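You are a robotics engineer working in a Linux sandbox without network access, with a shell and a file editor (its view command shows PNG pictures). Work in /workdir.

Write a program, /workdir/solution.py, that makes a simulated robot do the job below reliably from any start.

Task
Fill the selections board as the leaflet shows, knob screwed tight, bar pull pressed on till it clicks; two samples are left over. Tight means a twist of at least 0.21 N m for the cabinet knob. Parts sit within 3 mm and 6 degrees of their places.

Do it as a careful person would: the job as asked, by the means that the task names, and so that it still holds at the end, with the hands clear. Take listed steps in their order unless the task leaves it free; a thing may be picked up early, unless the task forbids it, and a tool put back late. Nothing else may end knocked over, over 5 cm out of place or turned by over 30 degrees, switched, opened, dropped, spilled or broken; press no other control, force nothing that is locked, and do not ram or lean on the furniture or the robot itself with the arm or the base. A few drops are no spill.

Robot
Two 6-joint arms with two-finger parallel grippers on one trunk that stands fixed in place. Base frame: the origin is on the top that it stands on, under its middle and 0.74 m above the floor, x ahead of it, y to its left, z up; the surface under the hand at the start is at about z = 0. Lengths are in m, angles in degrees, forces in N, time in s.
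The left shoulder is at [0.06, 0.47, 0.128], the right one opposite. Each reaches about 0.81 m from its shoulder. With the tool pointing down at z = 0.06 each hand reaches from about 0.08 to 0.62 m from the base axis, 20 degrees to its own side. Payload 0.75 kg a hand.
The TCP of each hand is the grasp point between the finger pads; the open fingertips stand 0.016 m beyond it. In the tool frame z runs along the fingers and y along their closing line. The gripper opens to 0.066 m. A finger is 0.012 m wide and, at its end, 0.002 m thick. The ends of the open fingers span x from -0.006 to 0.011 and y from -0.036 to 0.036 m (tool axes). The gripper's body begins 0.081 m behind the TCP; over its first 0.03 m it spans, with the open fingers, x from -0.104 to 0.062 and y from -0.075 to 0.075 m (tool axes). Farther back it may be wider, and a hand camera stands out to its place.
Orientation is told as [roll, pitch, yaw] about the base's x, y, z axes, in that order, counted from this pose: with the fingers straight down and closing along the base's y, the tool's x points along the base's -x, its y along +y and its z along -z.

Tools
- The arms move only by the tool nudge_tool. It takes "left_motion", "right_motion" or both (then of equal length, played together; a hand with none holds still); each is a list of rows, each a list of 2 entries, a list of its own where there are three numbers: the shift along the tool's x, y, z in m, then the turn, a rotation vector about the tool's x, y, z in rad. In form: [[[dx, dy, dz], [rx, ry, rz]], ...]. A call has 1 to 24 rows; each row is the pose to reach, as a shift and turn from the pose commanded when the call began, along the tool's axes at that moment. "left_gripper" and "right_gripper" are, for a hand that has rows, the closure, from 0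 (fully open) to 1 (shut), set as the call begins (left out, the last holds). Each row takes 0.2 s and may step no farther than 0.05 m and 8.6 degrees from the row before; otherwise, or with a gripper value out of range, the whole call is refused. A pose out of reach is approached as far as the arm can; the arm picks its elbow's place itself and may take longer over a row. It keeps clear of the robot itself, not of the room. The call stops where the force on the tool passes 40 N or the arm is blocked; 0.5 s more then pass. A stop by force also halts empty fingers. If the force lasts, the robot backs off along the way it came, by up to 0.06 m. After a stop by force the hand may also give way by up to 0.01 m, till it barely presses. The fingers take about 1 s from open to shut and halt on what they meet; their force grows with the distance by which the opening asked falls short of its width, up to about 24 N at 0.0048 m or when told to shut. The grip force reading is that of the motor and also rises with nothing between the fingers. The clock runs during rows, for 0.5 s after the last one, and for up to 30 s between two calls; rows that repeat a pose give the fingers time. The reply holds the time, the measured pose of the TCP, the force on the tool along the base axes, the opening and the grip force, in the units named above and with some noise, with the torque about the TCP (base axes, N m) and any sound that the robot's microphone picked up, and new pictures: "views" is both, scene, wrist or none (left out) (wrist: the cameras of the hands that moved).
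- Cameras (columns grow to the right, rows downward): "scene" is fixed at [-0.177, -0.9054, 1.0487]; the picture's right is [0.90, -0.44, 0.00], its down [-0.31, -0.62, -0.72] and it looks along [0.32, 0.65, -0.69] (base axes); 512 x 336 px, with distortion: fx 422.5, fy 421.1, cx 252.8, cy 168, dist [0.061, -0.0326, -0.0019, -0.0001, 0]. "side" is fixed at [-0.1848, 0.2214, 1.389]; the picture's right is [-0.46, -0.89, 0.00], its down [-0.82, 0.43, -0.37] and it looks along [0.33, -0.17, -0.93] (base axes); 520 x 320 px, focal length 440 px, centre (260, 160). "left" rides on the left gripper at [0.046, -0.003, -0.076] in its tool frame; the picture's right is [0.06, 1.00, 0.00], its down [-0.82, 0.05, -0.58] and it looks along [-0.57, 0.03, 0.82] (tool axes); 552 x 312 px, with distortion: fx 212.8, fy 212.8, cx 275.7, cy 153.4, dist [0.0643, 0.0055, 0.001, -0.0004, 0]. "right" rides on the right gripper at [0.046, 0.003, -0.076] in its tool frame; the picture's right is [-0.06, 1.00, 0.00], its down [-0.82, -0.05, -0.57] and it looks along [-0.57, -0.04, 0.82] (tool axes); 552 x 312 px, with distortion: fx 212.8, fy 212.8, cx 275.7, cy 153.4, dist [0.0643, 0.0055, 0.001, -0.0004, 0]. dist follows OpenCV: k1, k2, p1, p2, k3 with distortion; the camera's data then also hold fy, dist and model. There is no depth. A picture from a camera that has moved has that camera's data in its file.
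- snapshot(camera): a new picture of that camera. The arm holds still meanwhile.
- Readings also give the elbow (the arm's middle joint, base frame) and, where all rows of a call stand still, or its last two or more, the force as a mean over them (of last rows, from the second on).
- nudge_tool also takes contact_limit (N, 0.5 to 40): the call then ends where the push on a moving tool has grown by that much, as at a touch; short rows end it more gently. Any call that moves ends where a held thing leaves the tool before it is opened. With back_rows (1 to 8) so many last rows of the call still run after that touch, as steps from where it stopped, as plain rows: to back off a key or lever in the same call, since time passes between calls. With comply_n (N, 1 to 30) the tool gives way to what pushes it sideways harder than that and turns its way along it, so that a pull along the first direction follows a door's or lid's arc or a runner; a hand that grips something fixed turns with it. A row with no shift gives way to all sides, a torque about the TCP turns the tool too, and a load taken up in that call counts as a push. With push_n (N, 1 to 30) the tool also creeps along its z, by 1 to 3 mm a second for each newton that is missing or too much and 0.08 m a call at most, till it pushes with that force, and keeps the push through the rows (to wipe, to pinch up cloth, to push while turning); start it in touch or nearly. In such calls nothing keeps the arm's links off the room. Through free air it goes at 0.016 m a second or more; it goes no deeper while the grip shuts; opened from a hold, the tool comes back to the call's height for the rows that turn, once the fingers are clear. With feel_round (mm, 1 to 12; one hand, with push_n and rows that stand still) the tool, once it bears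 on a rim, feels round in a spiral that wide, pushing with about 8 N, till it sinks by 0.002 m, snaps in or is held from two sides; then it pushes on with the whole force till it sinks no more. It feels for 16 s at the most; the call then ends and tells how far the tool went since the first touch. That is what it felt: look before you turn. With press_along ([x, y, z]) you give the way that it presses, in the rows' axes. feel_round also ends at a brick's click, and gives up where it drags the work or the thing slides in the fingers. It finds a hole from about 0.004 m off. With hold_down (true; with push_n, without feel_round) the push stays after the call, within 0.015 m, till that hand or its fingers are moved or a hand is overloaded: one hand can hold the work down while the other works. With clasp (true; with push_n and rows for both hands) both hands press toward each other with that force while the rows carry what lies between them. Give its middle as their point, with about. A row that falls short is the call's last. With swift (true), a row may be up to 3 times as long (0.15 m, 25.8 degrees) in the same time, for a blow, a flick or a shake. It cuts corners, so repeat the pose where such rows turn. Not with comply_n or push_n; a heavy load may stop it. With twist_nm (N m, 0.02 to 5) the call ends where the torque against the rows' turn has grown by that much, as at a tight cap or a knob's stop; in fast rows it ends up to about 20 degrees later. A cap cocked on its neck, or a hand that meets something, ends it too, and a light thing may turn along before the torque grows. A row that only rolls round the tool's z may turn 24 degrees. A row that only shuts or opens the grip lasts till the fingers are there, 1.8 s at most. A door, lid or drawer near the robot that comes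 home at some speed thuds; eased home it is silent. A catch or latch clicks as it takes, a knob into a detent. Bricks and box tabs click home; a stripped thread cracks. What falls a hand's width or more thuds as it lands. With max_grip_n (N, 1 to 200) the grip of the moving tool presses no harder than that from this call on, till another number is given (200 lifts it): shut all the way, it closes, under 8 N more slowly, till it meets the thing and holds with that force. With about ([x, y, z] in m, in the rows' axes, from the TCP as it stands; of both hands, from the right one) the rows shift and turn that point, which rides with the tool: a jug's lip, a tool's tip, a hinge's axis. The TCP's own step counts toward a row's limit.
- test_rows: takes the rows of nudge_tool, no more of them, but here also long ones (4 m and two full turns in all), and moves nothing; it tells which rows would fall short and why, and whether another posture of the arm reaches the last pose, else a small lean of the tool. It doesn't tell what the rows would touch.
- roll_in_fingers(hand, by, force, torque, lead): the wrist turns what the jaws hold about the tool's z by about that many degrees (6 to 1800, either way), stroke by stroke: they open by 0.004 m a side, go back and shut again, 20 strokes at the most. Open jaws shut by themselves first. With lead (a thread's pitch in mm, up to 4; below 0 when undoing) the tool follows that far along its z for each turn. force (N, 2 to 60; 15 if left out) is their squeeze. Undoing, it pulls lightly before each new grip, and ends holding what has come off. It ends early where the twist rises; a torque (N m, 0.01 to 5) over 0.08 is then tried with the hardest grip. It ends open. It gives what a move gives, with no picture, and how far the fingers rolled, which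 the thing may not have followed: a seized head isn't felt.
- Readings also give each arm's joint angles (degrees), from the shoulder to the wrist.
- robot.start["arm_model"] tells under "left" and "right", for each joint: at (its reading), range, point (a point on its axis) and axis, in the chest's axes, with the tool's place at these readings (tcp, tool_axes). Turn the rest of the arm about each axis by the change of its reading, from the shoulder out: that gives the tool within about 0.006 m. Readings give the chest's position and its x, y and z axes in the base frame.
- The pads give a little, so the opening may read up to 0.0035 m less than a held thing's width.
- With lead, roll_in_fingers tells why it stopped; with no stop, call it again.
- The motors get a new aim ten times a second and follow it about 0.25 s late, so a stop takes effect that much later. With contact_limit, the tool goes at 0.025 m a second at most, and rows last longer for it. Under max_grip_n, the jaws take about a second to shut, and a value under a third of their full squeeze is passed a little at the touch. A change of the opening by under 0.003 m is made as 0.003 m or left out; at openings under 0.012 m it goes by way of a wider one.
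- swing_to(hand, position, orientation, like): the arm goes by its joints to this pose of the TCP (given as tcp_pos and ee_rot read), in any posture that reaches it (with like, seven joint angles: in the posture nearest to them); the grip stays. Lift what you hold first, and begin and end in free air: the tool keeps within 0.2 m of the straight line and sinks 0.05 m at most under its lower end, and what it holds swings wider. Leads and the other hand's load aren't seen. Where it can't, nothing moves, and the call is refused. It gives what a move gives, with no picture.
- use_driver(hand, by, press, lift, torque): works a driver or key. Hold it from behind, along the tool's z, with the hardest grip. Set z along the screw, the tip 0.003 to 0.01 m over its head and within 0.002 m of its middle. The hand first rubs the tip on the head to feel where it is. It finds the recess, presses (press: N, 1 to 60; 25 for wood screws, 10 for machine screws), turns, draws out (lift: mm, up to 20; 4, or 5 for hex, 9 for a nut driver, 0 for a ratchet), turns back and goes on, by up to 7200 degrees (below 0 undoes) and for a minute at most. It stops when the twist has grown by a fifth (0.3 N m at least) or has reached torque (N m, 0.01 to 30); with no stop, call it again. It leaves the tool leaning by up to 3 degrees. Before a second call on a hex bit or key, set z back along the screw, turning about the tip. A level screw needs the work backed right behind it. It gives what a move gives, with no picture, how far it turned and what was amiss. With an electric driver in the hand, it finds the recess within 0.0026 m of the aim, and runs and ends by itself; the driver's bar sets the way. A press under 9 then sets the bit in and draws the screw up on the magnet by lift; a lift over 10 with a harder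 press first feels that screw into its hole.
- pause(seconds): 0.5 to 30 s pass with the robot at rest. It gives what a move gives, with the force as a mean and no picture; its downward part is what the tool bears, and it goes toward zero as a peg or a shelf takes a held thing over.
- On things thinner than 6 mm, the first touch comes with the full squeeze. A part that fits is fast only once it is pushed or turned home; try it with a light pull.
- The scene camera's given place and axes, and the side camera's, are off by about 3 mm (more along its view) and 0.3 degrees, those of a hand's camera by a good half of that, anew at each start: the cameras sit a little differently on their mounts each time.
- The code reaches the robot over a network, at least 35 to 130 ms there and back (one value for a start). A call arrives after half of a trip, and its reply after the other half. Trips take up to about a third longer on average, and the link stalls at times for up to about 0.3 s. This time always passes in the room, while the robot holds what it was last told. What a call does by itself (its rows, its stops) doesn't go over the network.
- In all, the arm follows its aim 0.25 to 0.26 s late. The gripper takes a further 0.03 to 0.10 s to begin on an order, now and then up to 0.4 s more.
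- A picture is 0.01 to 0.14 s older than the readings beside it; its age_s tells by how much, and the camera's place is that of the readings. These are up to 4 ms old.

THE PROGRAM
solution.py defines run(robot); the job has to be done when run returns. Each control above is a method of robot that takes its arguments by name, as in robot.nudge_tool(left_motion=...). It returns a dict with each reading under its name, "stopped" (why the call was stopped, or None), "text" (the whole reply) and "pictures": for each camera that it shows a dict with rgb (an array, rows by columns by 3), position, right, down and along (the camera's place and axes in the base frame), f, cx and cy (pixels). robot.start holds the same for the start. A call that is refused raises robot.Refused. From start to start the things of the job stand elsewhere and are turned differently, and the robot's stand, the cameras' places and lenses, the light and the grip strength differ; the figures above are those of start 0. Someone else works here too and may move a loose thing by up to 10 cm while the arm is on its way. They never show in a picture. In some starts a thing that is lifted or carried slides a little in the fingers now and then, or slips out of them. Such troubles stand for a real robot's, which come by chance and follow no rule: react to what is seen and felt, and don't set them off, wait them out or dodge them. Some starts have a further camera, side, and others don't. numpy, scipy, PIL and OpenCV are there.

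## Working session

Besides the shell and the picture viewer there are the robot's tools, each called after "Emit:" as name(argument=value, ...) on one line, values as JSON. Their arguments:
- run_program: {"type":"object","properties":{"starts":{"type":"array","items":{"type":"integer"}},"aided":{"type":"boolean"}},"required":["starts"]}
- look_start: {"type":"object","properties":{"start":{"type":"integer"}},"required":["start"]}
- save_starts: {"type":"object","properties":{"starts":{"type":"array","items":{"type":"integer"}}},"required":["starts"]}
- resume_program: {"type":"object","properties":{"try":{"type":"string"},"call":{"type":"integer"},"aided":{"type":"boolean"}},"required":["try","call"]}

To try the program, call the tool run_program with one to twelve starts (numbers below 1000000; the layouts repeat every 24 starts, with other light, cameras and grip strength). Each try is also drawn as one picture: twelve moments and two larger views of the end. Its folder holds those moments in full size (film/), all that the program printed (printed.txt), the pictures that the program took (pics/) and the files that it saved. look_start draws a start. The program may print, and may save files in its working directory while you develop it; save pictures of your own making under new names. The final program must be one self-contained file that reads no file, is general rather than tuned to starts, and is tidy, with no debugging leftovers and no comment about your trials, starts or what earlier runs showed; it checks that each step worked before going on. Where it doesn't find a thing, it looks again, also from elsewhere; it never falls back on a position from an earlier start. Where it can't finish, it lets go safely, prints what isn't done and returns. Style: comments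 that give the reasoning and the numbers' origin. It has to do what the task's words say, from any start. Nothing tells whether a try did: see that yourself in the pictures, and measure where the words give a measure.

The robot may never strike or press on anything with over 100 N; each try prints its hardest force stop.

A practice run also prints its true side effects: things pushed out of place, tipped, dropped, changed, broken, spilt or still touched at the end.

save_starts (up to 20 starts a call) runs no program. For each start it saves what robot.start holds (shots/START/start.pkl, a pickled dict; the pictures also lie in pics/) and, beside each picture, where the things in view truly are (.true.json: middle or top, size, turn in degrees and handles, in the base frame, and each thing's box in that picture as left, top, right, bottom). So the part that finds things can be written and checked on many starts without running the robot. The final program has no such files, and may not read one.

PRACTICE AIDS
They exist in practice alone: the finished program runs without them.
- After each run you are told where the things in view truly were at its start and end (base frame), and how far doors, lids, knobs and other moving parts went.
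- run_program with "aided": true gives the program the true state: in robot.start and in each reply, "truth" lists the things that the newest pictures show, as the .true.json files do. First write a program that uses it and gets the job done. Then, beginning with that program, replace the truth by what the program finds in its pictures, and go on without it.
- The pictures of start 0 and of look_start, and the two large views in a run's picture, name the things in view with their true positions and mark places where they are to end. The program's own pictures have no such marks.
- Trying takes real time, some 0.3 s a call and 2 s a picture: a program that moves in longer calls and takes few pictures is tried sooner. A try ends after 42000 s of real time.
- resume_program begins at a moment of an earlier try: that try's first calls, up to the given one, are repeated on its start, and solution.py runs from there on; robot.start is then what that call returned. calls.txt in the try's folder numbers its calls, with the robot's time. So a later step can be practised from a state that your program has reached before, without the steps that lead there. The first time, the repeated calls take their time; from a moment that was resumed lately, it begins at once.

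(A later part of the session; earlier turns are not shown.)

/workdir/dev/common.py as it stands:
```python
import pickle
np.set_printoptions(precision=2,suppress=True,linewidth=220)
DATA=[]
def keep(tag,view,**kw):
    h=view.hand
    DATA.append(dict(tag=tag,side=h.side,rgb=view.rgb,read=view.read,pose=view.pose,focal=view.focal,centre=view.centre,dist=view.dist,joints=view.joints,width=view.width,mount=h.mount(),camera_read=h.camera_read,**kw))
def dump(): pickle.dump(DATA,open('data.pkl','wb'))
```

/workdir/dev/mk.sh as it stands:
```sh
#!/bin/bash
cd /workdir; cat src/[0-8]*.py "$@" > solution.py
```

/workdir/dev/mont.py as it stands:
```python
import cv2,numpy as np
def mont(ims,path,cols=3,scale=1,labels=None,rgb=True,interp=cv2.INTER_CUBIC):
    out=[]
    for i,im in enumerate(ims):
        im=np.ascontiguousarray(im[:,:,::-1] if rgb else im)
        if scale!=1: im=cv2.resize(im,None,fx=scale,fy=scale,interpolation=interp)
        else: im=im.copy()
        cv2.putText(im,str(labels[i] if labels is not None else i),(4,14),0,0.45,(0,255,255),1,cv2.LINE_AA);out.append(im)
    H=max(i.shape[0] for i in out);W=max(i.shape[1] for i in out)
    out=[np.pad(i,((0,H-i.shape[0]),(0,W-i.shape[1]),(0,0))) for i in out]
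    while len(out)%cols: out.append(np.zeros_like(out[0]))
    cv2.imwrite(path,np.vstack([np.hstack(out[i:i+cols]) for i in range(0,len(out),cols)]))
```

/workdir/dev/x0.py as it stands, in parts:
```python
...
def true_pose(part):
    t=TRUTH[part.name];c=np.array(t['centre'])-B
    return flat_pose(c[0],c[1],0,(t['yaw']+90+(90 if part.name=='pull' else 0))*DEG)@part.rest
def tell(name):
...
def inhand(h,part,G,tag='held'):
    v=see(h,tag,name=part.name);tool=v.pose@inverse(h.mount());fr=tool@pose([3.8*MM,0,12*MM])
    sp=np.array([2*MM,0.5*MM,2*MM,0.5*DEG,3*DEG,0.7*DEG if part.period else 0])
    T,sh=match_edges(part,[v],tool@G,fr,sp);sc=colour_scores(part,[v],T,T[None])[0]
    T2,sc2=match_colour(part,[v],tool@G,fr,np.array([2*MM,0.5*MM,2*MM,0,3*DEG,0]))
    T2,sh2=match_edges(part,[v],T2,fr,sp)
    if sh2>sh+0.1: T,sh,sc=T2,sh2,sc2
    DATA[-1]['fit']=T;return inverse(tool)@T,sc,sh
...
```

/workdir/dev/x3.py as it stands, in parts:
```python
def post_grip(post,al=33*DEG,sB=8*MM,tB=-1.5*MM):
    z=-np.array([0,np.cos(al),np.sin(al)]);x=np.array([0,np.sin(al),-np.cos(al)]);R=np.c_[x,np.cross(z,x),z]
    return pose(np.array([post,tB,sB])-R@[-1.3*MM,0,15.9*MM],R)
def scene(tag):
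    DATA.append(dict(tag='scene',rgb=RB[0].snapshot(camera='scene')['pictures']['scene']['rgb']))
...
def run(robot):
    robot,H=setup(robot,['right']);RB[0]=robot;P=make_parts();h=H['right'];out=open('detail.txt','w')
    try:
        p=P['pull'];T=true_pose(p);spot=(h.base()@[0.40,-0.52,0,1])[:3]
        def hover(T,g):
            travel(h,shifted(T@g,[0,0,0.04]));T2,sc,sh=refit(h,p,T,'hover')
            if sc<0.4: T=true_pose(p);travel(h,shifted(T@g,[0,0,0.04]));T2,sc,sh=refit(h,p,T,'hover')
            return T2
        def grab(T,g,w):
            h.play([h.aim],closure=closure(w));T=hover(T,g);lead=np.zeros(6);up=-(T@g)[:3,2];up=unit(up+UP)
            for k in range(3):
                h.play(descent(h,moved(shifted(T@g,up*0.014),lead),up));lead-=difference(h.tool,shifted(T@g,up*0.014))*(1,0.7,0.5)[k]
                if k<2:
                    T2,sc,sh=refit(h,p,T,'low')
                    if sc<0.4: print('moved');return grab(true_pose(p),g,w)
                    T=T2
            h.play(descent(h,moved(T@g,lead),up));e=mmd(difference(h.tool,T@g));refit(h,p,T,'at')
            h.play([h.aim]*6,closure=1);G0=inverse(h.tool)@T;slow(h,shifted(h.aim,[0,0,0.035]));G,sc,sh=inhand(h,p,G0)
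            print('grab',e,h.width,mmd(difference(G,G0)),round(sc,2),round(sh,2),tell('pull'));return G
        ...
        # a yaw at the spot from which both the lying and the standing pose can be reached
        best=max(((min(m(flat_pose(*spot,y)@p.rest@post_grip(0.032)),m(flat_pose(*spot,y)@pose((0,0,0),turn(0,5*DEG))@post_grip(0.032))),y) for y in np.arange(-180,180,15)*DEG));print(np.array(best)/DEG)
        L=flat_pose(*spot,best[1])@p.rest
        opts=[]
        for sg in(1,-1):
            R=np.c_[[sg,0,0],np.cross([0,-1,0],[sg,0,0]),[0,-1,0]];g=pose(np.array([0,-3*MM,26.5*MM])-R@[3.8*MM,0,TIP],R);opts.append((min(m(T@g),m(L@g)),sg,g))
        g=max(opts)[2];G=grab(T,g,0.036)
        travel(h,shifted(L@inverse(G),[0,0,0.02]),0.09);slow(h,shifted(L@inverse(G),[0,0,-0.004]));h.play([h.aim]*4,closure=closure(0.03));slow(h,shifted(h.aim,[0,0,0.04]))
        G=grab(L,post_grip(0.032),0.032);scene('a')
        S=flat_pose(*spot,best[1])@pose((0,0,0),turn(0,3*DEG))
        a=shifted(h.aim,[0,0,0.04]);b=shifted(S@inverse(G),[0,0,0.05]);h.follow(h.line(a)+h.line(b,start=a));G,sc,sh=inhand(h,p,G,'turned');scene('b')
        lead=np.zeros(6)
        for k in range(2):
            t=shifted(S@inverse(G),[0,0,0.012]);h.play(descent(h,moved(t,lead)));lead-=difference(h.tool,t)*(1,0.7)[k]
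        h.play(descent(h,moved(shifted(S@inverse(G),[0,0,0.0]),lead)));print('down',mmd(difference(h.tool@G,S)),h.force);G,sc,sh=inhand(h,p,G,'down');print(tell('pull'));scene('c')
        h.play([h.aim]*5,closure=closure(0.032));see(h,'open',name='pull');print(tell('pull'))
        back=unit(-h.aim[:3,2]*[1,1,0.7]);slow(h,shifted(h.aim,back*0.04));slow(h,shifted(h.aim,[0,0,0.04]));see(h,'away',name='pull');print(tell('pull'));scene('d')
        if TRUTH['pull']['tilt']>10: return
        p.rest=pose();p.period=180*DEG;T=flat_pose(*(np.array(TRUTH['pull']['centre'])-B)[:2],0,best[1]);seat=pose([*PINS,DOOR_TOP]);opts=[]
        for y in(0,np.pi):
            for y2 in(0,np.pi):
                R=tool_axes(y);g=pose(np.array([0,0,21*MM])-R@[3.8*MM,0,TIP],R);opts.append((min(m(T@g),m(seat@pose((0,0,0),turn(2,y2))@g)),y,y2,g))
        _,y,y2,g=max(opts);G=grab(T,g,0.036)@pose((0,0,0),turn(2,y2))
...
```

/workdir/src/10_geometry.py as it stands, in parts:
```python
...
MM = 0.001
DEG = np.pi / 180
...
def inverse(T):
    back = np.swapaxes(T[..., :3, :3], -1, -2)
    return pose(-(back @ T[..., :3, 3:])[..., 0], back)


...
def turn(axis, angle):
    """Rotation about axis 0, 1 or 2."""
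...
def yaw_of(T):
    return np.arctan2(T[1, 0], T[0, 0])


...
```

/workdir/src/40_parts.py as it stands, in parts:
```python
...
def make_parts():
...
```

```bash
cd /workdir && ls runs | tail -5; cat runs/017_*/printed.txt | tail -20; tail -8 runs/017_*/log.txt | cut -c1-250; cat dev/load.py; cat tmp/s.py
```

```text
013_start22
014_start22
015_start22
016_start22
017_start15
  File "<frozen runpy>", line 88, in _run_code
  File "solution.py", line 1030, in run
    g=max(opts)[2];G=grab(T,g,0.036)
                     ~~~~^^^^^^^^^^^
  File "solution.py", line 1015, in grab
    h.play(descent(h,moved(shifted(T@g,up*0.014),lead),up));lead-=difference(h.tool,shifted(T@g,up*0.014))*(1,0.7,0.5)[k]
    ~~~~~~^^^^^^^^^^^^^^^^^^^^^^^^^^^^^^^^^^^^^^^^^^^^^^^^^
  File "solution.py", line 804, in play
    reply = self.robot.nudge_tool(**options)
  File "solution.py", line 851, in call
    r=s.take(getattr(s.r,n)(**k));s.n+=1
             ~~~~~~~~~~~~~~^^^^^
    return self._answer()
           ~~~~~~~~~~~~^^
Refused: the rows must be a list of 1 to 24 entries
11 19.6 nudge r 17 {} [0.2828, -0.0432, 0.1539] [-8.5, -13.6, -5.1] 0.066 []
13 22.4 nudge r 10 {} [0.1869, -0.0507, 0.109] [1.5, 11.0, -0.6] 0.066 []
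15 24.9 nudge r 8 {} [0.2501, -0.0598, 0.1212] [-7.1, -10.9, -2.0] 0.066 []
17 27.2 nudge r 7 {} [0.2581, -0.0186, 0.1334] [-5.3, -13.5, -3.3] 0.066 []
19 31.1 nudge r 15 {} [0.3351, -0.4211, 0.2485] [8.3, 1.1, 3.2] 0.066 []
20 32.3 nudge r 1 {'right_gripper': 0.455} [0.334, -0.4213, 0.2481] [7.6, 0.4, 1.8] 0.036 []
21 37.0 nudge r 20 {} [0.2134, -0.3855, 0.1309] [6.2, 3.4, 4.0] 0.036 []
22 38.6 nudge r 5 {} [0.1934, -0.387, 0.0608] [0.8, 0.9, 4.8] 0.036 []
import sys,pickle,time,glob;sys.path.insert(0,'/workdir/dev')
for f in sorted(glob.glob('/workdir/src/[0-8]*.py')): exec(compile(open(f).read(),f,'exec'))
from mont import mont
np.set_printoptions(precision=2,suppress=True,linewidth=200)
def view_of(d):
    v=View.__new__(View);v.__dict__.update({k:d[k] for k in('rgb','read','pose','focal','centre','dist','joints','width')});v.hidden=np.zeros(v.rgb.shape[:2],np.uint8);v.mount=d['mount']
    if 'finger_mask' in globals(): v.hidden=finger_mask(v,d['mount'],d['width'])
    return v
def runs(pat='00[89]'):
    for f in sorted(glob.glob(f'/workdir/runs/{pat}_start*/data.pkl')):
        D=pickle.load(open(f,'rb'));T=[d for d in D if d['tag']=='truth'][0]
        yield f.split('/')[-2],D,T['truth'],T['B']
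def short(n): return {'knob backplate':'backplate','cabinet knob':'knob','bar pull':'pull','selections board':'board','selections leaflet':'leaflet'}.get(n,n.split()[0])
def table_of(V):
    g=np.mgrid[-0.16:0.16:0.01,-0.35:0.35:0.01].reshape(2,-1).T;g=g[(abs(g)>[0.125,0.19]).any(1)];P=np.c_[g,0*g[:,0]];o=[]
    for v in V:
        uv=v.project(P);ok=v.clear(uv)&(unit(v.pose[:3,3]-P)[:,2]>0.6)
        if ok.any(): o.append(sample(v.logs(),uv[ok][None])[0])
    return np.median(np.concatenate(o),0)
def prep(v,tab):
    v.chances=colour_chances(v,tab)
    r,g,b=np.moveaxis(v.rgb.astype(np.float32)/np.float32(np.exp(tab[0])),-1,0)
    v.opponents=np.dstack([(r+g+b)/3,1.5*(r-b),2*g-r-b]);return v
def draw(v,part,T,scale=4,half=(60,45)):
    e=seen_edges(part,v,T);uv=v.project(apply(T,e.points));c=np.clip(uv.mean(0),0,[551,311]).astype(int)
    im=np.pad(v.rgb,((200,200),(200,200),(0,0)))[c[1]+200-half[1]:c[1]+200+half[1],c[0]+200-half[0]:c[0]+200+half[0]]
    im=cv2.resize(np.clip(im*1.25,0,255).astype(np.uint8),None,fx=scale,fy=scale,interpolation=cv2.INTER_CUBIC)
    for p,l,k in zip((uv-c+half+0.5)*scale-0.5,e.labels,v.clear(uv)):
        if k: cv2.circle(im,tuple(int(x) for x in np.round(p*16)),14,(255,0,0) if l else (0,255,0),-1,cv2.LINE_AA,4)
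    return im
def true_pose(part,t,B):
    c=np.array(t['centre'])-B
    off={'pull':0,'teal':90,'orange':90}.get(part.name,90)
    return flat_pose(c[0],c[1],0,(t['yaw']+off+(90 if part.name=='pull' else 0))*DEG)@part.rest
exec(open('/workdir/dev/load.py').read())
D=pickle.load(open(sys.argv[1]+'/data.pkl','rb'));P=make_parts();ims=[];lab=[]
for d in D:
    if d['tag'] not in sys.argv[2].split(','): continue
    if len(sys.argv)>3 and d.get('name') not in sys.argv[3].split(','): continue
    v=view_of(d);im=np.clip(v.rgb*1.2,0,255).astype(np.uint8)[:220,116:436];im=cv2.resize(im,None,fx=1.25,fy=1.25,interpolation=cv2.INTER_CUBIC)
    if 'fit' in d:
        e=seen_edges(P[d['name']],v,d['fit']);uv=v.project(apply(d['fit'],e.points))
        for p,l,k in zip((uv-[116,0]+0.5)*1.25-0.5,e.labels,v.clear(uv)):
            if k: cv2.circle(im,tuple(int(x) for x in np.round(p*16)),10,(255,0,0) if l else (0,255,0),-1,cv2.LINE_AA,4)
    ims.append(im);lab.append(d['tag']+' '+d.get('name',''))
mont(ims[:20],'tmp/a.png',4,1,lab)
```

View /workdir/start0/pics/000_side.png

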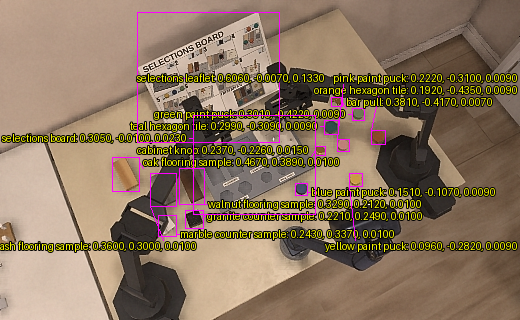

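```bash
cd /workdir && python3 tmp/s.py runs/017_start15 hover,low,held && cat shots/15/pics/*scene*.true.json | python3 -c "
import json,sys
for t in json.load(sys.stdin): 
    print(t) if 'pull' in t['name'] else 0" 2>&1 | head
```

```text
Traceback (most recent call last):
  File "<string>", line 4, in <module>
    print(t) if 'pull' in t['name'] else 0
                          ~^^^^^^^^
TypeError: string indices must be integers, not 'str'
```

View /workdir/tmp/a.png

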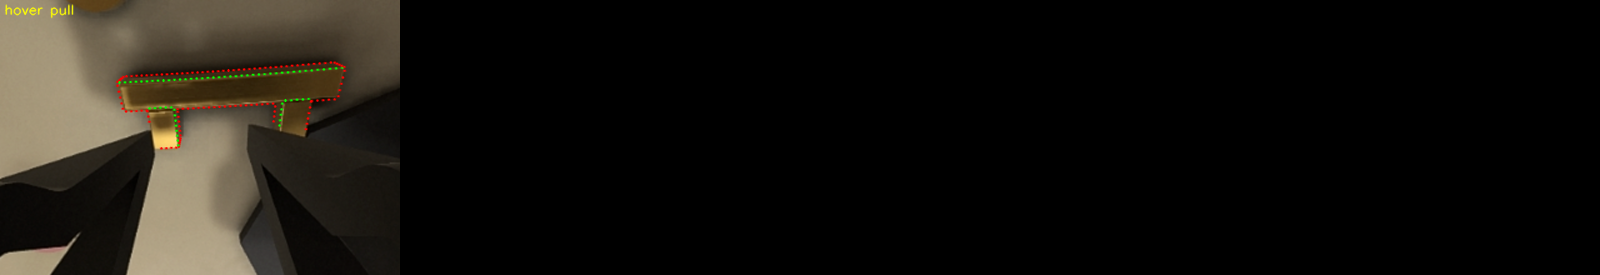

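```bash
cd /workdir && python3 - <<'E'
exec(open('/workdir/dev/load.py').read())
D=pickle.load(open('runs/017_start15/data.pkl','rb'));P=make_parts()
T=D[-1]['fit']@inverse(P['pull'].rest);print(yaw_of(T)/DEG,T[:3,3])
import json
j=json.load(open(glob.glob('shots/15/pics/*scene*.true.json')[0]));print(type(j),list(j)[:5])
for t in (j['things'] if 'things' in j else list(j.values())[0]):
    if 'pull' in t['name'] or 'leaflet' in t['name']: print(t)
E
```

```text
67.92317316130364 [-0.07 -0.43 -0.  ]
<class 'dict'> ['time_s', 'things']
{'name': 'bar pull', 'centre': [0.19, -0.394, 0.007], 'size': [0.013, 0.1, 0.033], 'yaw': -22.0, 'tilt': 90, 'foot_top_z': [0.0, 0.013], 'box': [344, 120, 372, 134]}
{'name': 'selections leaflet', 'centre': [0.554, 0.039, 0.133], 'size': [0.42, 0.193, 0.265], 'yaw': -90.0, 'tilt': 0, 'foot_top_z': [0.0, 0.265], 'box': [106, 34, 258, 162]}
```

```bash
cd /workdir && sed -i "s/(t\['yaw'\]+90+(90 if part.name=='pull' else 0))\*DEG/(t['yaw']+90)*DEG/" dev/x0.py && sed -i "s/off={'pull':0,/off={'pull':0,/" dev/load.py && dev/mk.sh dev/common.py dev/x0.py dev/x3.py
```

```text
(no output)
```

Emit:
run_program(starts=[15], aided=true)

```text
start 15: the program ran to its end; ended at 111 s after 66 calls; force stops 0; side effects: none; picture: runs/018_start15/film.png
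truly, at the start (base frame, m): oak flooring sample middle [0.264, 0.475, 0.01], turned 63.0 degrees; walnut flooring sample middle [0.313, 0.284, 0.01], turned -89.0 degrees; marble counter sample middle [0.068, 0.239, 0.01], turned 19.0 degrees; granite counter sample middle [0.182, 0.307, 0.01], turned -65.0 degrees; teal hexagon tile middle [0.012, -0.155, 0.009], turned -51.0 degrees; orange hexagon tile middle [0.324, -0.187, 0.009], turned 100.0 degrees; green paint puck middle [0.417, -0.383, 0.009], turned -27.0 degrees; blue paint puck middle [0.074, -0.077, 0.009], turned 100.0 degrees; yellow paint puck middle [0.296, -0.258, 0.009], turned 62.0 degrees; knob backplate middle [0.264, -0.368, 0.005], turned -151.0 degrees; cabinet knob middle [0.477, -0.23, 0.015], turned -109.0 degrees; bar pull middle [0.19, -0.394, 0.007], turned -22.0 degrees; selections board middle [0.255, 0.04, 0.023], turned -90.0 degrees; selections leaflet middle [0.554, 0.039, 0.133], turned -90.0 degrees; pink paint puck middle [0.172, -0.26, 0.009], turned -90.0 degrees; ash flooring sample middle [0.31, 0.35, 0.01], turned -90.0 degrees
truly, at the end (base frame, m): oak flooring sample middle [0.264, 0.475, 0.01], turned 63.0 degrees; walnut flooring sample middle [0.313, 0.284, 0.01], turned -89.0 degrees; marble counter sample middle [0.068, 0.239, 0.01], turned 19.0 degrees; granite counter sample middle [0.182, 0.307, 0.01], turned -65.0 degrees; teal hexagon tile middle [0.012, -0.155, 0.009], turned -51.0 degrees; orange hexagon tile middle [0.324, -0.187, 0.009], turned 100.0 degrees; green paint puck middle [0.416, -0.367, 0.009], turned -27.0 degrees; blue paint puck middle [0.074, -0.077, 0.009], turned 100.0 degrees; yellow paint puck middle [0.296, -0.258, 0.009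], turned 62.0 degrees; knob backplate middle [0.264, -0.368, 0.005], turned -151.0 degrees; cabinet knob middle [0.477, -0.23, 0.015], turned -109.0 degrees; bar pull middle [0.397, -0.516, 0.007], turned -84.0 degrees; ash flooring sample middle [0.31, 0.35, 0.01], turned -90.0 degrees; pink paint puck middle [0.172, -0.26, 0.009], turned -90.0 degrees
[36.01 15.  ]
grab [ 0.5 -2.4 26.8 -0.3  0.   0.4] 0.0 [ 0.5 -0.8 -0.6  0.3  0.9 -0.1] 0.44 0.5 [ -65. -434.    7.] y-22.0 t90
grab [ 1.6  0.5  0.9  0.1 -0.3 -0.3] 0.0127 [-3.2  0.7  3.5  0.2  4.9 -0.2] 0.74 0.88 [ -66. -435.   32.] y-83.0 t92
down [ 2.4 -0.4 13.3 -0.8  0.4  0.9] [-16.7  -3.2  34.4]
[ 140. -559.   29.] y110.0 t2
[ 143. -557.    7.] y-85.0 t90
[ 142. -556.    7.] y-84.0 t90
```

```bash
cd /workdir && python3 tmp/s.py runs/018_start15 hover,low,held,at,turned,down,open,away && cut -c1-200 runs/018_start15/log.txt | tail -32
```

```text
13 22.5 nudge r 10 {} [0.1862, -0.0507, 0.1095] [0.9, 11.0, -0.3] 0.066 []
15 25.1 nudge r 8 {} [0.2497, -0.0589, 0.1214] [-6.9, -10.4, -2.2] 0.066 []
17 27.4 nudge r 7 {} [0.2568, -0.0195, 0.1326] [-4.4, -12.9, -1.8] 0.066 []
19 31.2 nudge r 15 {} [0.3353, -0.4217, 0.248] [9.5, 0.9, 3.2] 0.066 []
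20 32.5 nudge r 1 {'right_gripper': 0.455} [0.3333, -0.4218, 0.2479] [9.0, 0.8, 3.7] 0.036 []
21 35.7 nudge r 13 {} [0.203, -0.3967, 0.063] [1.0, 1.3, 5.4] 0.036 []
23 38.7 nudge r 12 {} [0.2039, -0.3976, 0.0432] [1.5, -0.1, 4.7] 0.036 ["right hand out of reach, approached as far as the arm can: row 10 (row 10: the arm would meet the robot's body; short by 0.004 
25 41.4 nudge r 12 {} [0.2001, -0.4005, 0.0473] [0.9, -0.8, 5.8] 0.036 ["right hand out of reach, approached as far as the arm can: row 9 (row 9: the arm would meet the robot's body; short by 0.004 m 
27 44.3 nudge r 12 {} [0.2009, -0.3987, 0.0454] [1.4, -0.6, 5.4] 0.036 ["right hand out of reach, approached as far as the arm can: row 10 (row 10: the arm would meet the robot's body; short by 0.004 
28 46.4 nudge r 12 {} [0.2015, -0.4015, 0.0459] [0.1, -0.1, 3.4] 0.036 ["right hand out of reach, approached as far as the arm can: row 7 (row 7: the arm would meet the robot's body; short by 0.003 m 
30 48.9 nudge r 6 {'right_gripper': 1.0} [0.2011, -0.4023, 0.0451] [3.1, 2.0, 0.4] 0.0 []
31 50.7 nudge r 6 {} [0.1979, -0.4035, 0.0746] [1.0, -0.1, -6.9] 0.0 []
33 54.0 nudge r 12 {} [0.3977, -0.528, 0.115] [0.6, 0.2, 4.3] 0.0 []
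34 55.7 nudge r 5 {} [0.3985, -0.5281, 0.0917] [0.9, 0.2, 4.7] 0.0 []
35 58.4 nudge r 4 {'right_gripper': 0.545} [0.3984, -0.5279, 0.0915] [2.0, -0.9, 0.9] 0.03 []
36 60.5 nudge r 7 {} [0.3954, -0.5272, 0.1214] [0.5, -0.8, -6.8] 0.03 []
37 62.7 nudge r 1 {'right_gripper': 0.515} [0.3955, -0.5275, 0.1215] [3.0, -0.3, 1.3] 0.033 []
38 67.0 nudge r 18 {} [0.4261, -0.5063, 0.1135] [1.5, -0.7, 4.2] 0.033 []
40 70.3 nudge r 12 {} [0.2045, -0.3663, 0.1148] [1.9, 0.4, 4.2] 0.033 []
42 73.6 nudge r 12 {} [0.2086, -0.3681, 0.0862] [1.7, -0.7, 4.1] 0.033 []
44 77.1 nudge r 13 {} [0.2049, -0.3692, 0.0341] [1.5, -0.6, 4.7] 0.033 []
46 80.5 nudge r 12 {} [0.2053, -0.3681, 0.0341] [0.9, -0.9, 4.8] 0.033 []
47 83.5 nudge r 12 {} [0.2024, -0.3665, 0.0217] [2.9, -0.7, 9.8] 0.0331 []
49 86.0 nudge r 6 {'right_gripper': 1.0} [0.2009, -0.3662, 0.0207] [-1.9, -1.2, 8.5] 0.0126 []
50 87.9 nudge r 6 {} [0.1984, -0.3672, 0.0498] [1.4, 2.0, -13.1] 0.0127 []
53 93.1 nudge r 20 {} [0.4208, -0.4971, 0.115] [-8.0, -2.2, 0.4] 0.0125 []
56 96.5 nudge r 12 {} [0.4247, -0.4967, 0.0828] [1.8, 1.7, 2.6] 0.0125 []
57 99.8 nudge r 13 {} [0.4231, -0.4964, 0.0298] [0.1, 1.7, 6.6] 0.0125 []
58 102.8 nudge r 12 {} [0.4242, -0.4978, 0.0302] [-16.7, -3.2, 34.4] 0.0125 []
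61 106.0 nudge r 5 {'right_gripper': 0.515} [0.424, -0.4981, 0.0312] [0.0, -1.0, -0.5] 0.0325 []
63 108.0 nudge r 6 {} [0.411, -0.465, 0.029] [-4.7, -4.7, 1.8] 0.0325 []
64 110.2 nudge r 7 {} [0.4086, -0.465, 0.0631] [-0.5, -1.8, -7.3] 0.0325 []
```

View /workdir/tmp/a.png

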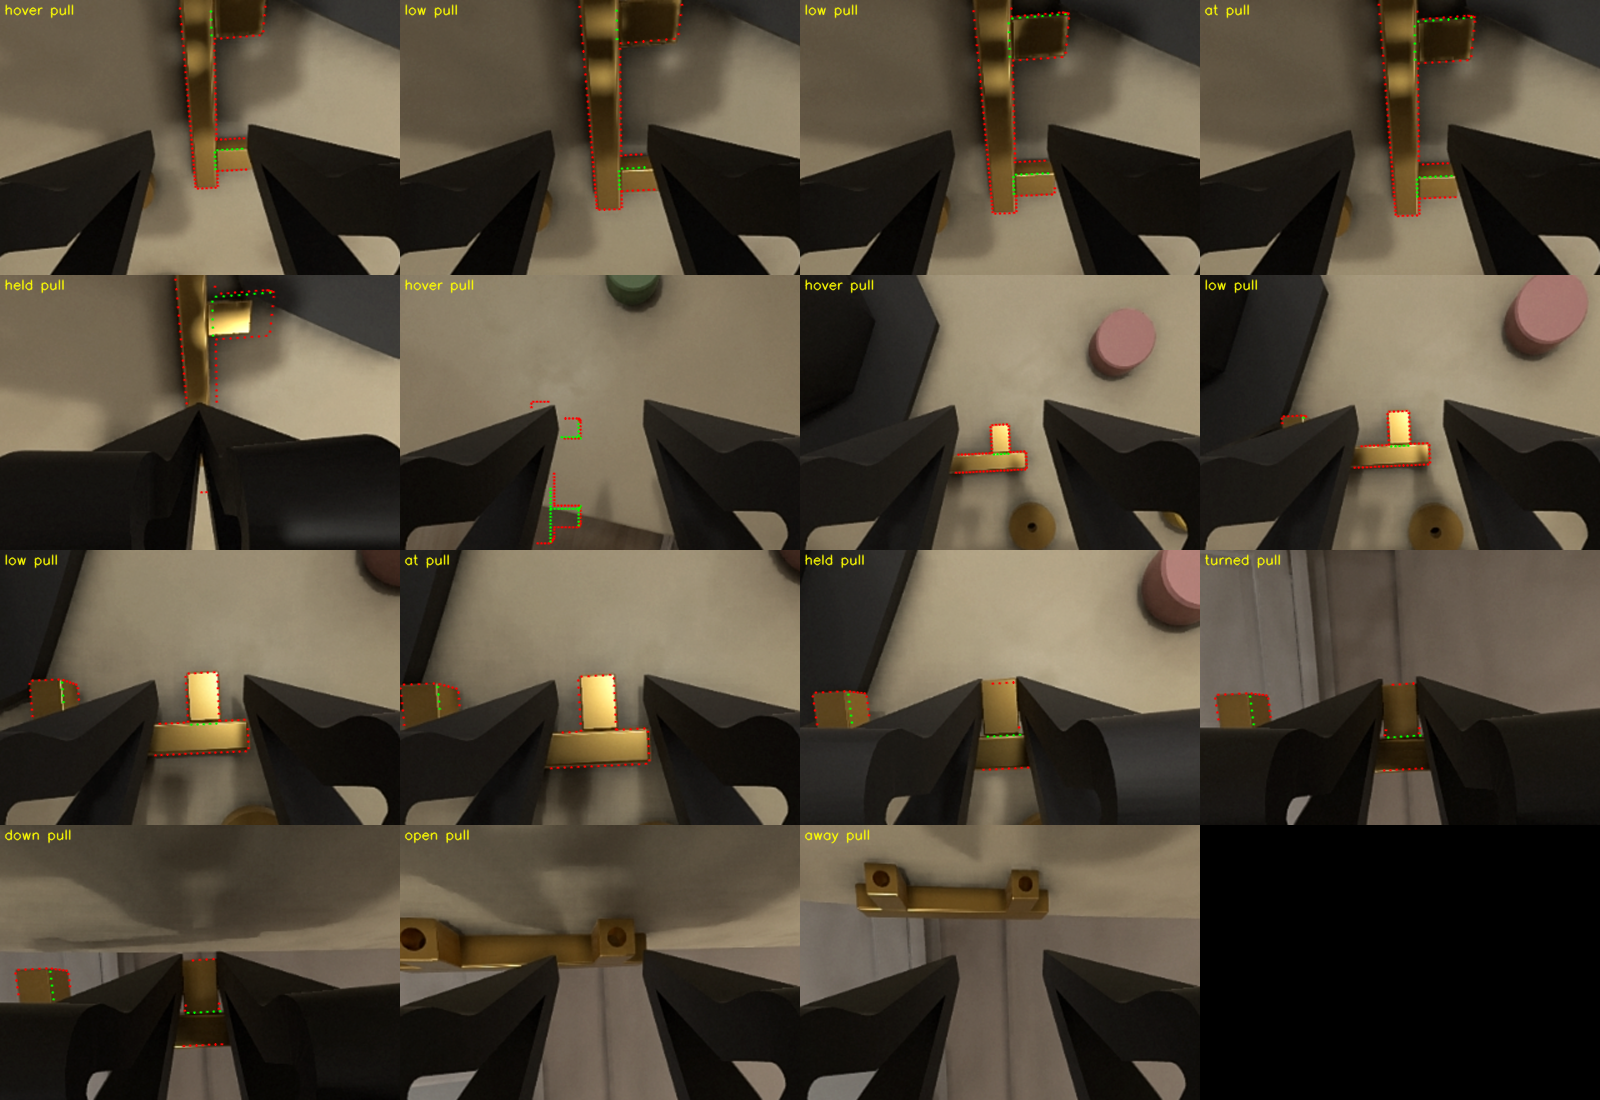

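```bash
cd /workdir && python3 - <<'E'
exec(open('/workdir/dev/load.py').read())
D=pickle.load(open('runs/018_start15/data.pkl','rb'));P=make_parts()
for d in D:
    if d['tag'] in('at','held','turned','down','open'):
        T=d['tool'];print(d['tag'],'lean',round(np.arccos(-T[2,2])/DEG,1),'tcp',T[:3,3]*1000,'cam z',d['pose'][2,3]*1000,'joints',d['joints']/DEG, 'pull tilt', None if 'fit' not in d else round(np.arctan2(d['fit'][2,1],d['fit'][2,2])/DEG,1))
        if d['tag']=='down':
            for p in([62,0,-81],[63,0,-64],[46,0,-76],[8.9,0,16.2]): print(p,(T@np.r_[np.array(p)*MM,1])[2]*1000)
s=pickle.load(open('shots/15/start.pkl','rb'));print(s['arm_model']['right']['range'])
E
grep -h "short" runs/018_start15/log.txt | head -2 | cut -c1-700; grep -n "test_rows" -r dev | head -3
```

```text
at lean 0.3 tcp [ -54.29 -436.89   46.16] cam z 125.2596026947368 joints [ 26.75 -25.93 152.37  -0.97  55.59 -42.04] pull tilt 90.0
held lean 1.0 tcp [ -57.96 -439.12   74.91] cam z 154.57721311239337 joints [ 26.76 -30.61 148.91  -0.85  64.55 -42.1 ] pull tilt 90.2
at lean 32.8 tcp [ -52.98 -404.08   18.69] cam z 109.88951778049302 joints [ 14.76   2.44 139.96  20.21  67.85  23.54] pull tilt 90.0
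held lean 33.6 tcp [ -57.03 -404.7    46.95] cam z 138.11358547030727 joints [ 14.81  -2.5  138.64  19.39  74.67  24.55] pull tilt 95.1
turned lean 57.6 tcp [ 163.25 -533.81  110.02] cam z 113.79189720892676 joints [ 23.57  11.22 118.87 -60.72  76.77 128.61] pull tilt 3.4
down lean 58.7 tcp [ 165.31 -533.86   24.06] cam z 26.081004623342366 joints [ 23.66  24.57 120.95 -65.79  70.69 142.89] pull tilt 1.8
[62, 0, -81] 13.184443420832467
[63, 0, -64] 3.494810897109509
[46, 0, -76] 24.255150438739495
[8.9, 0, 16.2] 8.03238884090372
open lean 58.9 tcp [ 165.11 -534.18   25.05] cam z 26.824115911627594 joints [ 23.65  24.48 120.97 -65.83  70.86 143.08] pull tilt None
[[-175.0, 175.0], [-104.0, 70.0], [0.0, 0.0], [2.0, 178.0], [-175.0, 175.0], [-105.0, 126.0], [-175.0, 175.0]]
23 38.7 nudge r 12 {} [0.2039, -0.3976, 0.0432] [1.5, -0.1, 4.7] 0.036 ["right hand out of reach, approached as far as the arm can: row 10 (row 10: the arm would meet the robot's body; short by 0.004 m and 0.0 degrees)"]
25 41.4 nudge r 12 {} [0.2001, -0.4005, 0.0473] [0.9, -0.8, 5.8] 0.036 ["right hand out of reach, approached as far as the arm can: row 9 (row 9: the arm would meet the robot's body; short by 0.004 m and 0.0 degrees)"]
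```

```bash
cd /workdir && ls runs/018_start15/film | head -20; python3 - <<'E'
exec(open('/workdir/dev/load.py').read())
D=pickle.load(open('runs/018_start15/data.pkl','rb'))
ims=[cv2.resize(np.clip(d['rgb'][60:260,250:512]*1.4,0,255).astype(np.uint8),None,fx=3,fy=3,interpolation=cv2.INTER_CUBIC) for d in D if d['tag']=='scene']
mont(ims,'tmp/a.png',2,1,list('abcd'))
E
```

```text
00_0s.png
01_13s.png
02_25s.png
03_31s.png
04_44s.png
05_58s.png
06_74s.png
07_86s.png
08_93s.png
09_100s.png
10_110s.png
11_111s.png
```

View /workdir/tmp/a.png

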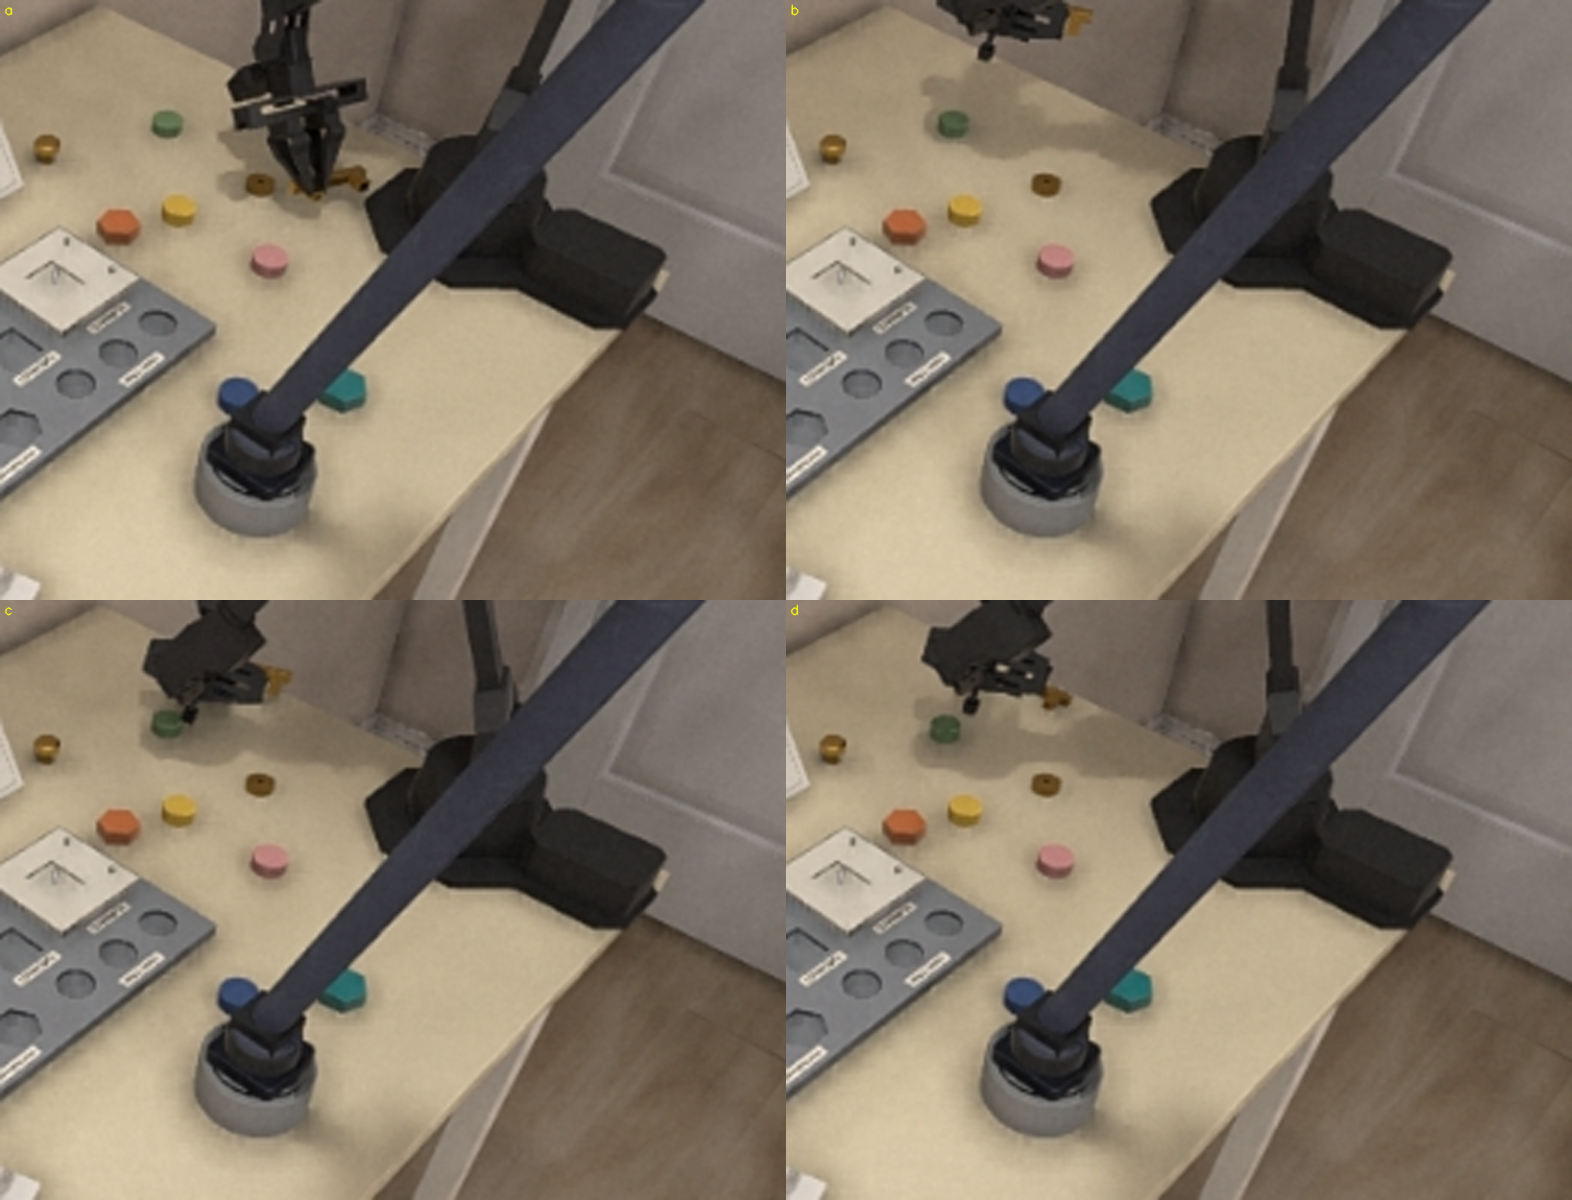

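```bash
cd /workdir
python3 - <<'E'
import json,glob,numpy as np
for s in range(24):
    T={}
    for f in glob.glob(f'/workdir/shots/{s}/pics/*.true.json'):
        for t in json.load(open(f))['things']: T[t['name']]=t
    P=np.array([t['centre'][:2] for n,t in T.items() if 'pull' not in n])
    d=min(np.linalg.norm(P-[0.40,-0.52],axis=1).min(),np.linalg.norm(P-[0.42,-0.41],axis=1).min())
    print(s,T['bar pull']['centre'][:2],T['bar pull']['yaw'],round(d,3),T['selections board']['centre'][:2])
E
```

```text
0 [0.381, -0.417] 0.0 0.099 [0.305, -0.01]
1 [0.33, -0.397] -66.0 0.112 [0.255, -0.06]
2 [0.459, -0.25] -71.0 0.068 [0.305, 0.04]
3 [0.482, -0.293] -113.0 0.041 [0.305, -0.01]
4 [0.019, -0.191] 20.0 0.067 [0.305, -0.01]
5 [0.23, -0.487] 145.0 0.128 [0.305, -0.01]
6 [0.426, -0.481] -4.0 0.12 [0.305, -0.01]
7 [0.505, -0.2] -109.0 0.027 [0.305, -0.01]
8 [0.322, -0.468] 52.0 0.046 [0.305, -0.01]
9 [0.024, -0.219] -142.0 0.027 [0.255, -0.01]
10 [0.398, -0.332] -178.0 0.049 [0.305, -0.01]
11 [0.215, -0.412] -5.0 0.037 [0.305, -0.01]
12 [0.419, -0.249] 75.0 0.024 [0.305, -0.01]
13 [0.461, -0.479] 61.0 0.021 [0.305, -0.01]
14 [0.438, -0.265] -39.0 0.125 [0.305, -0.01]
15 [0.19, -0.394] -22.0 0.027 [0.255, 0.04]
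16 [0.34, -0.357] -86.0 0.08 [0.305, -0.01]
17 [0.346, -0.253] 122.0 0.086 [0.255, 0.04]
18 [0.399, -0.352] -166.0 0.162 [0.255, 0.04]
19 [0.306, -0.432] -178.0 0.061 [0.305, -0.01]
20 [0.245, -0.434] 101.0 0.054 [0.305, -0.01]
21 [0.315, -0.275] -64.0 0.138 [0.255, 0.04]
22 [0.421, -0.461] 170.0 0.076 [0.305, -0.06]
23 [0.386, -0.324] -118.0 0.084 [0.305, -0.01]
```

```bash
cd /workdir && python3 - <<'E'
s=open('dev/x3.py').read()
s=s.replace("al=33*DEG,sB=8*MM,tB=-1.5*MM","al=36*DEG,sB=8*MM,tB=-0.8*MM")
s=s.replace("turn(0,3*DEG))\n","turn(0,4*DEG))\n")
s=s.replace("G=grab(L,post_grip(0.032),0.032);scene('a')","grab(L,post_grip(0.032),0.032);G=G00[0];scene('a')")
s=s.replace("G0=inverse(h.tool)@T;slow","G0=G00[0]=inverse(h.tool)@T;slow").replace("RB=[0]","RB=[0];G00=[0]")
s=s.replace("G,sc,sh=inhand(h,p,G,'turned')","_,sc,sh=inhand(h,p,G,'turned')").replace("G,sc,sh=inhand(h,p,G,'down')","_,sc,sh=inhand(h,p,G,'down')")
s=s.replace("        p=P['pull'];T=true_pose(p);","""        r=robot.r.test_rows(right_motion=[[[0,0,0.05],[0,0,0]],[[0.2,0,0.22],[0,0,0]],[[-0.6,0,0.05],[0,0,0]]]);print({k:v for k,v in r.items() if k!='pictures'})
        r=robot.r.test_rows(right_motion=[[[0,0,0.05],[0,0,0]]]);print(r['text'])
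        p=P['pull'];T=true_pose(p);""")
open('dev/x3.py','w').write(s)
E
dev/mk.sh dev/common.py dev/x0.py dev/x3.py
```

```text
(no output)
```

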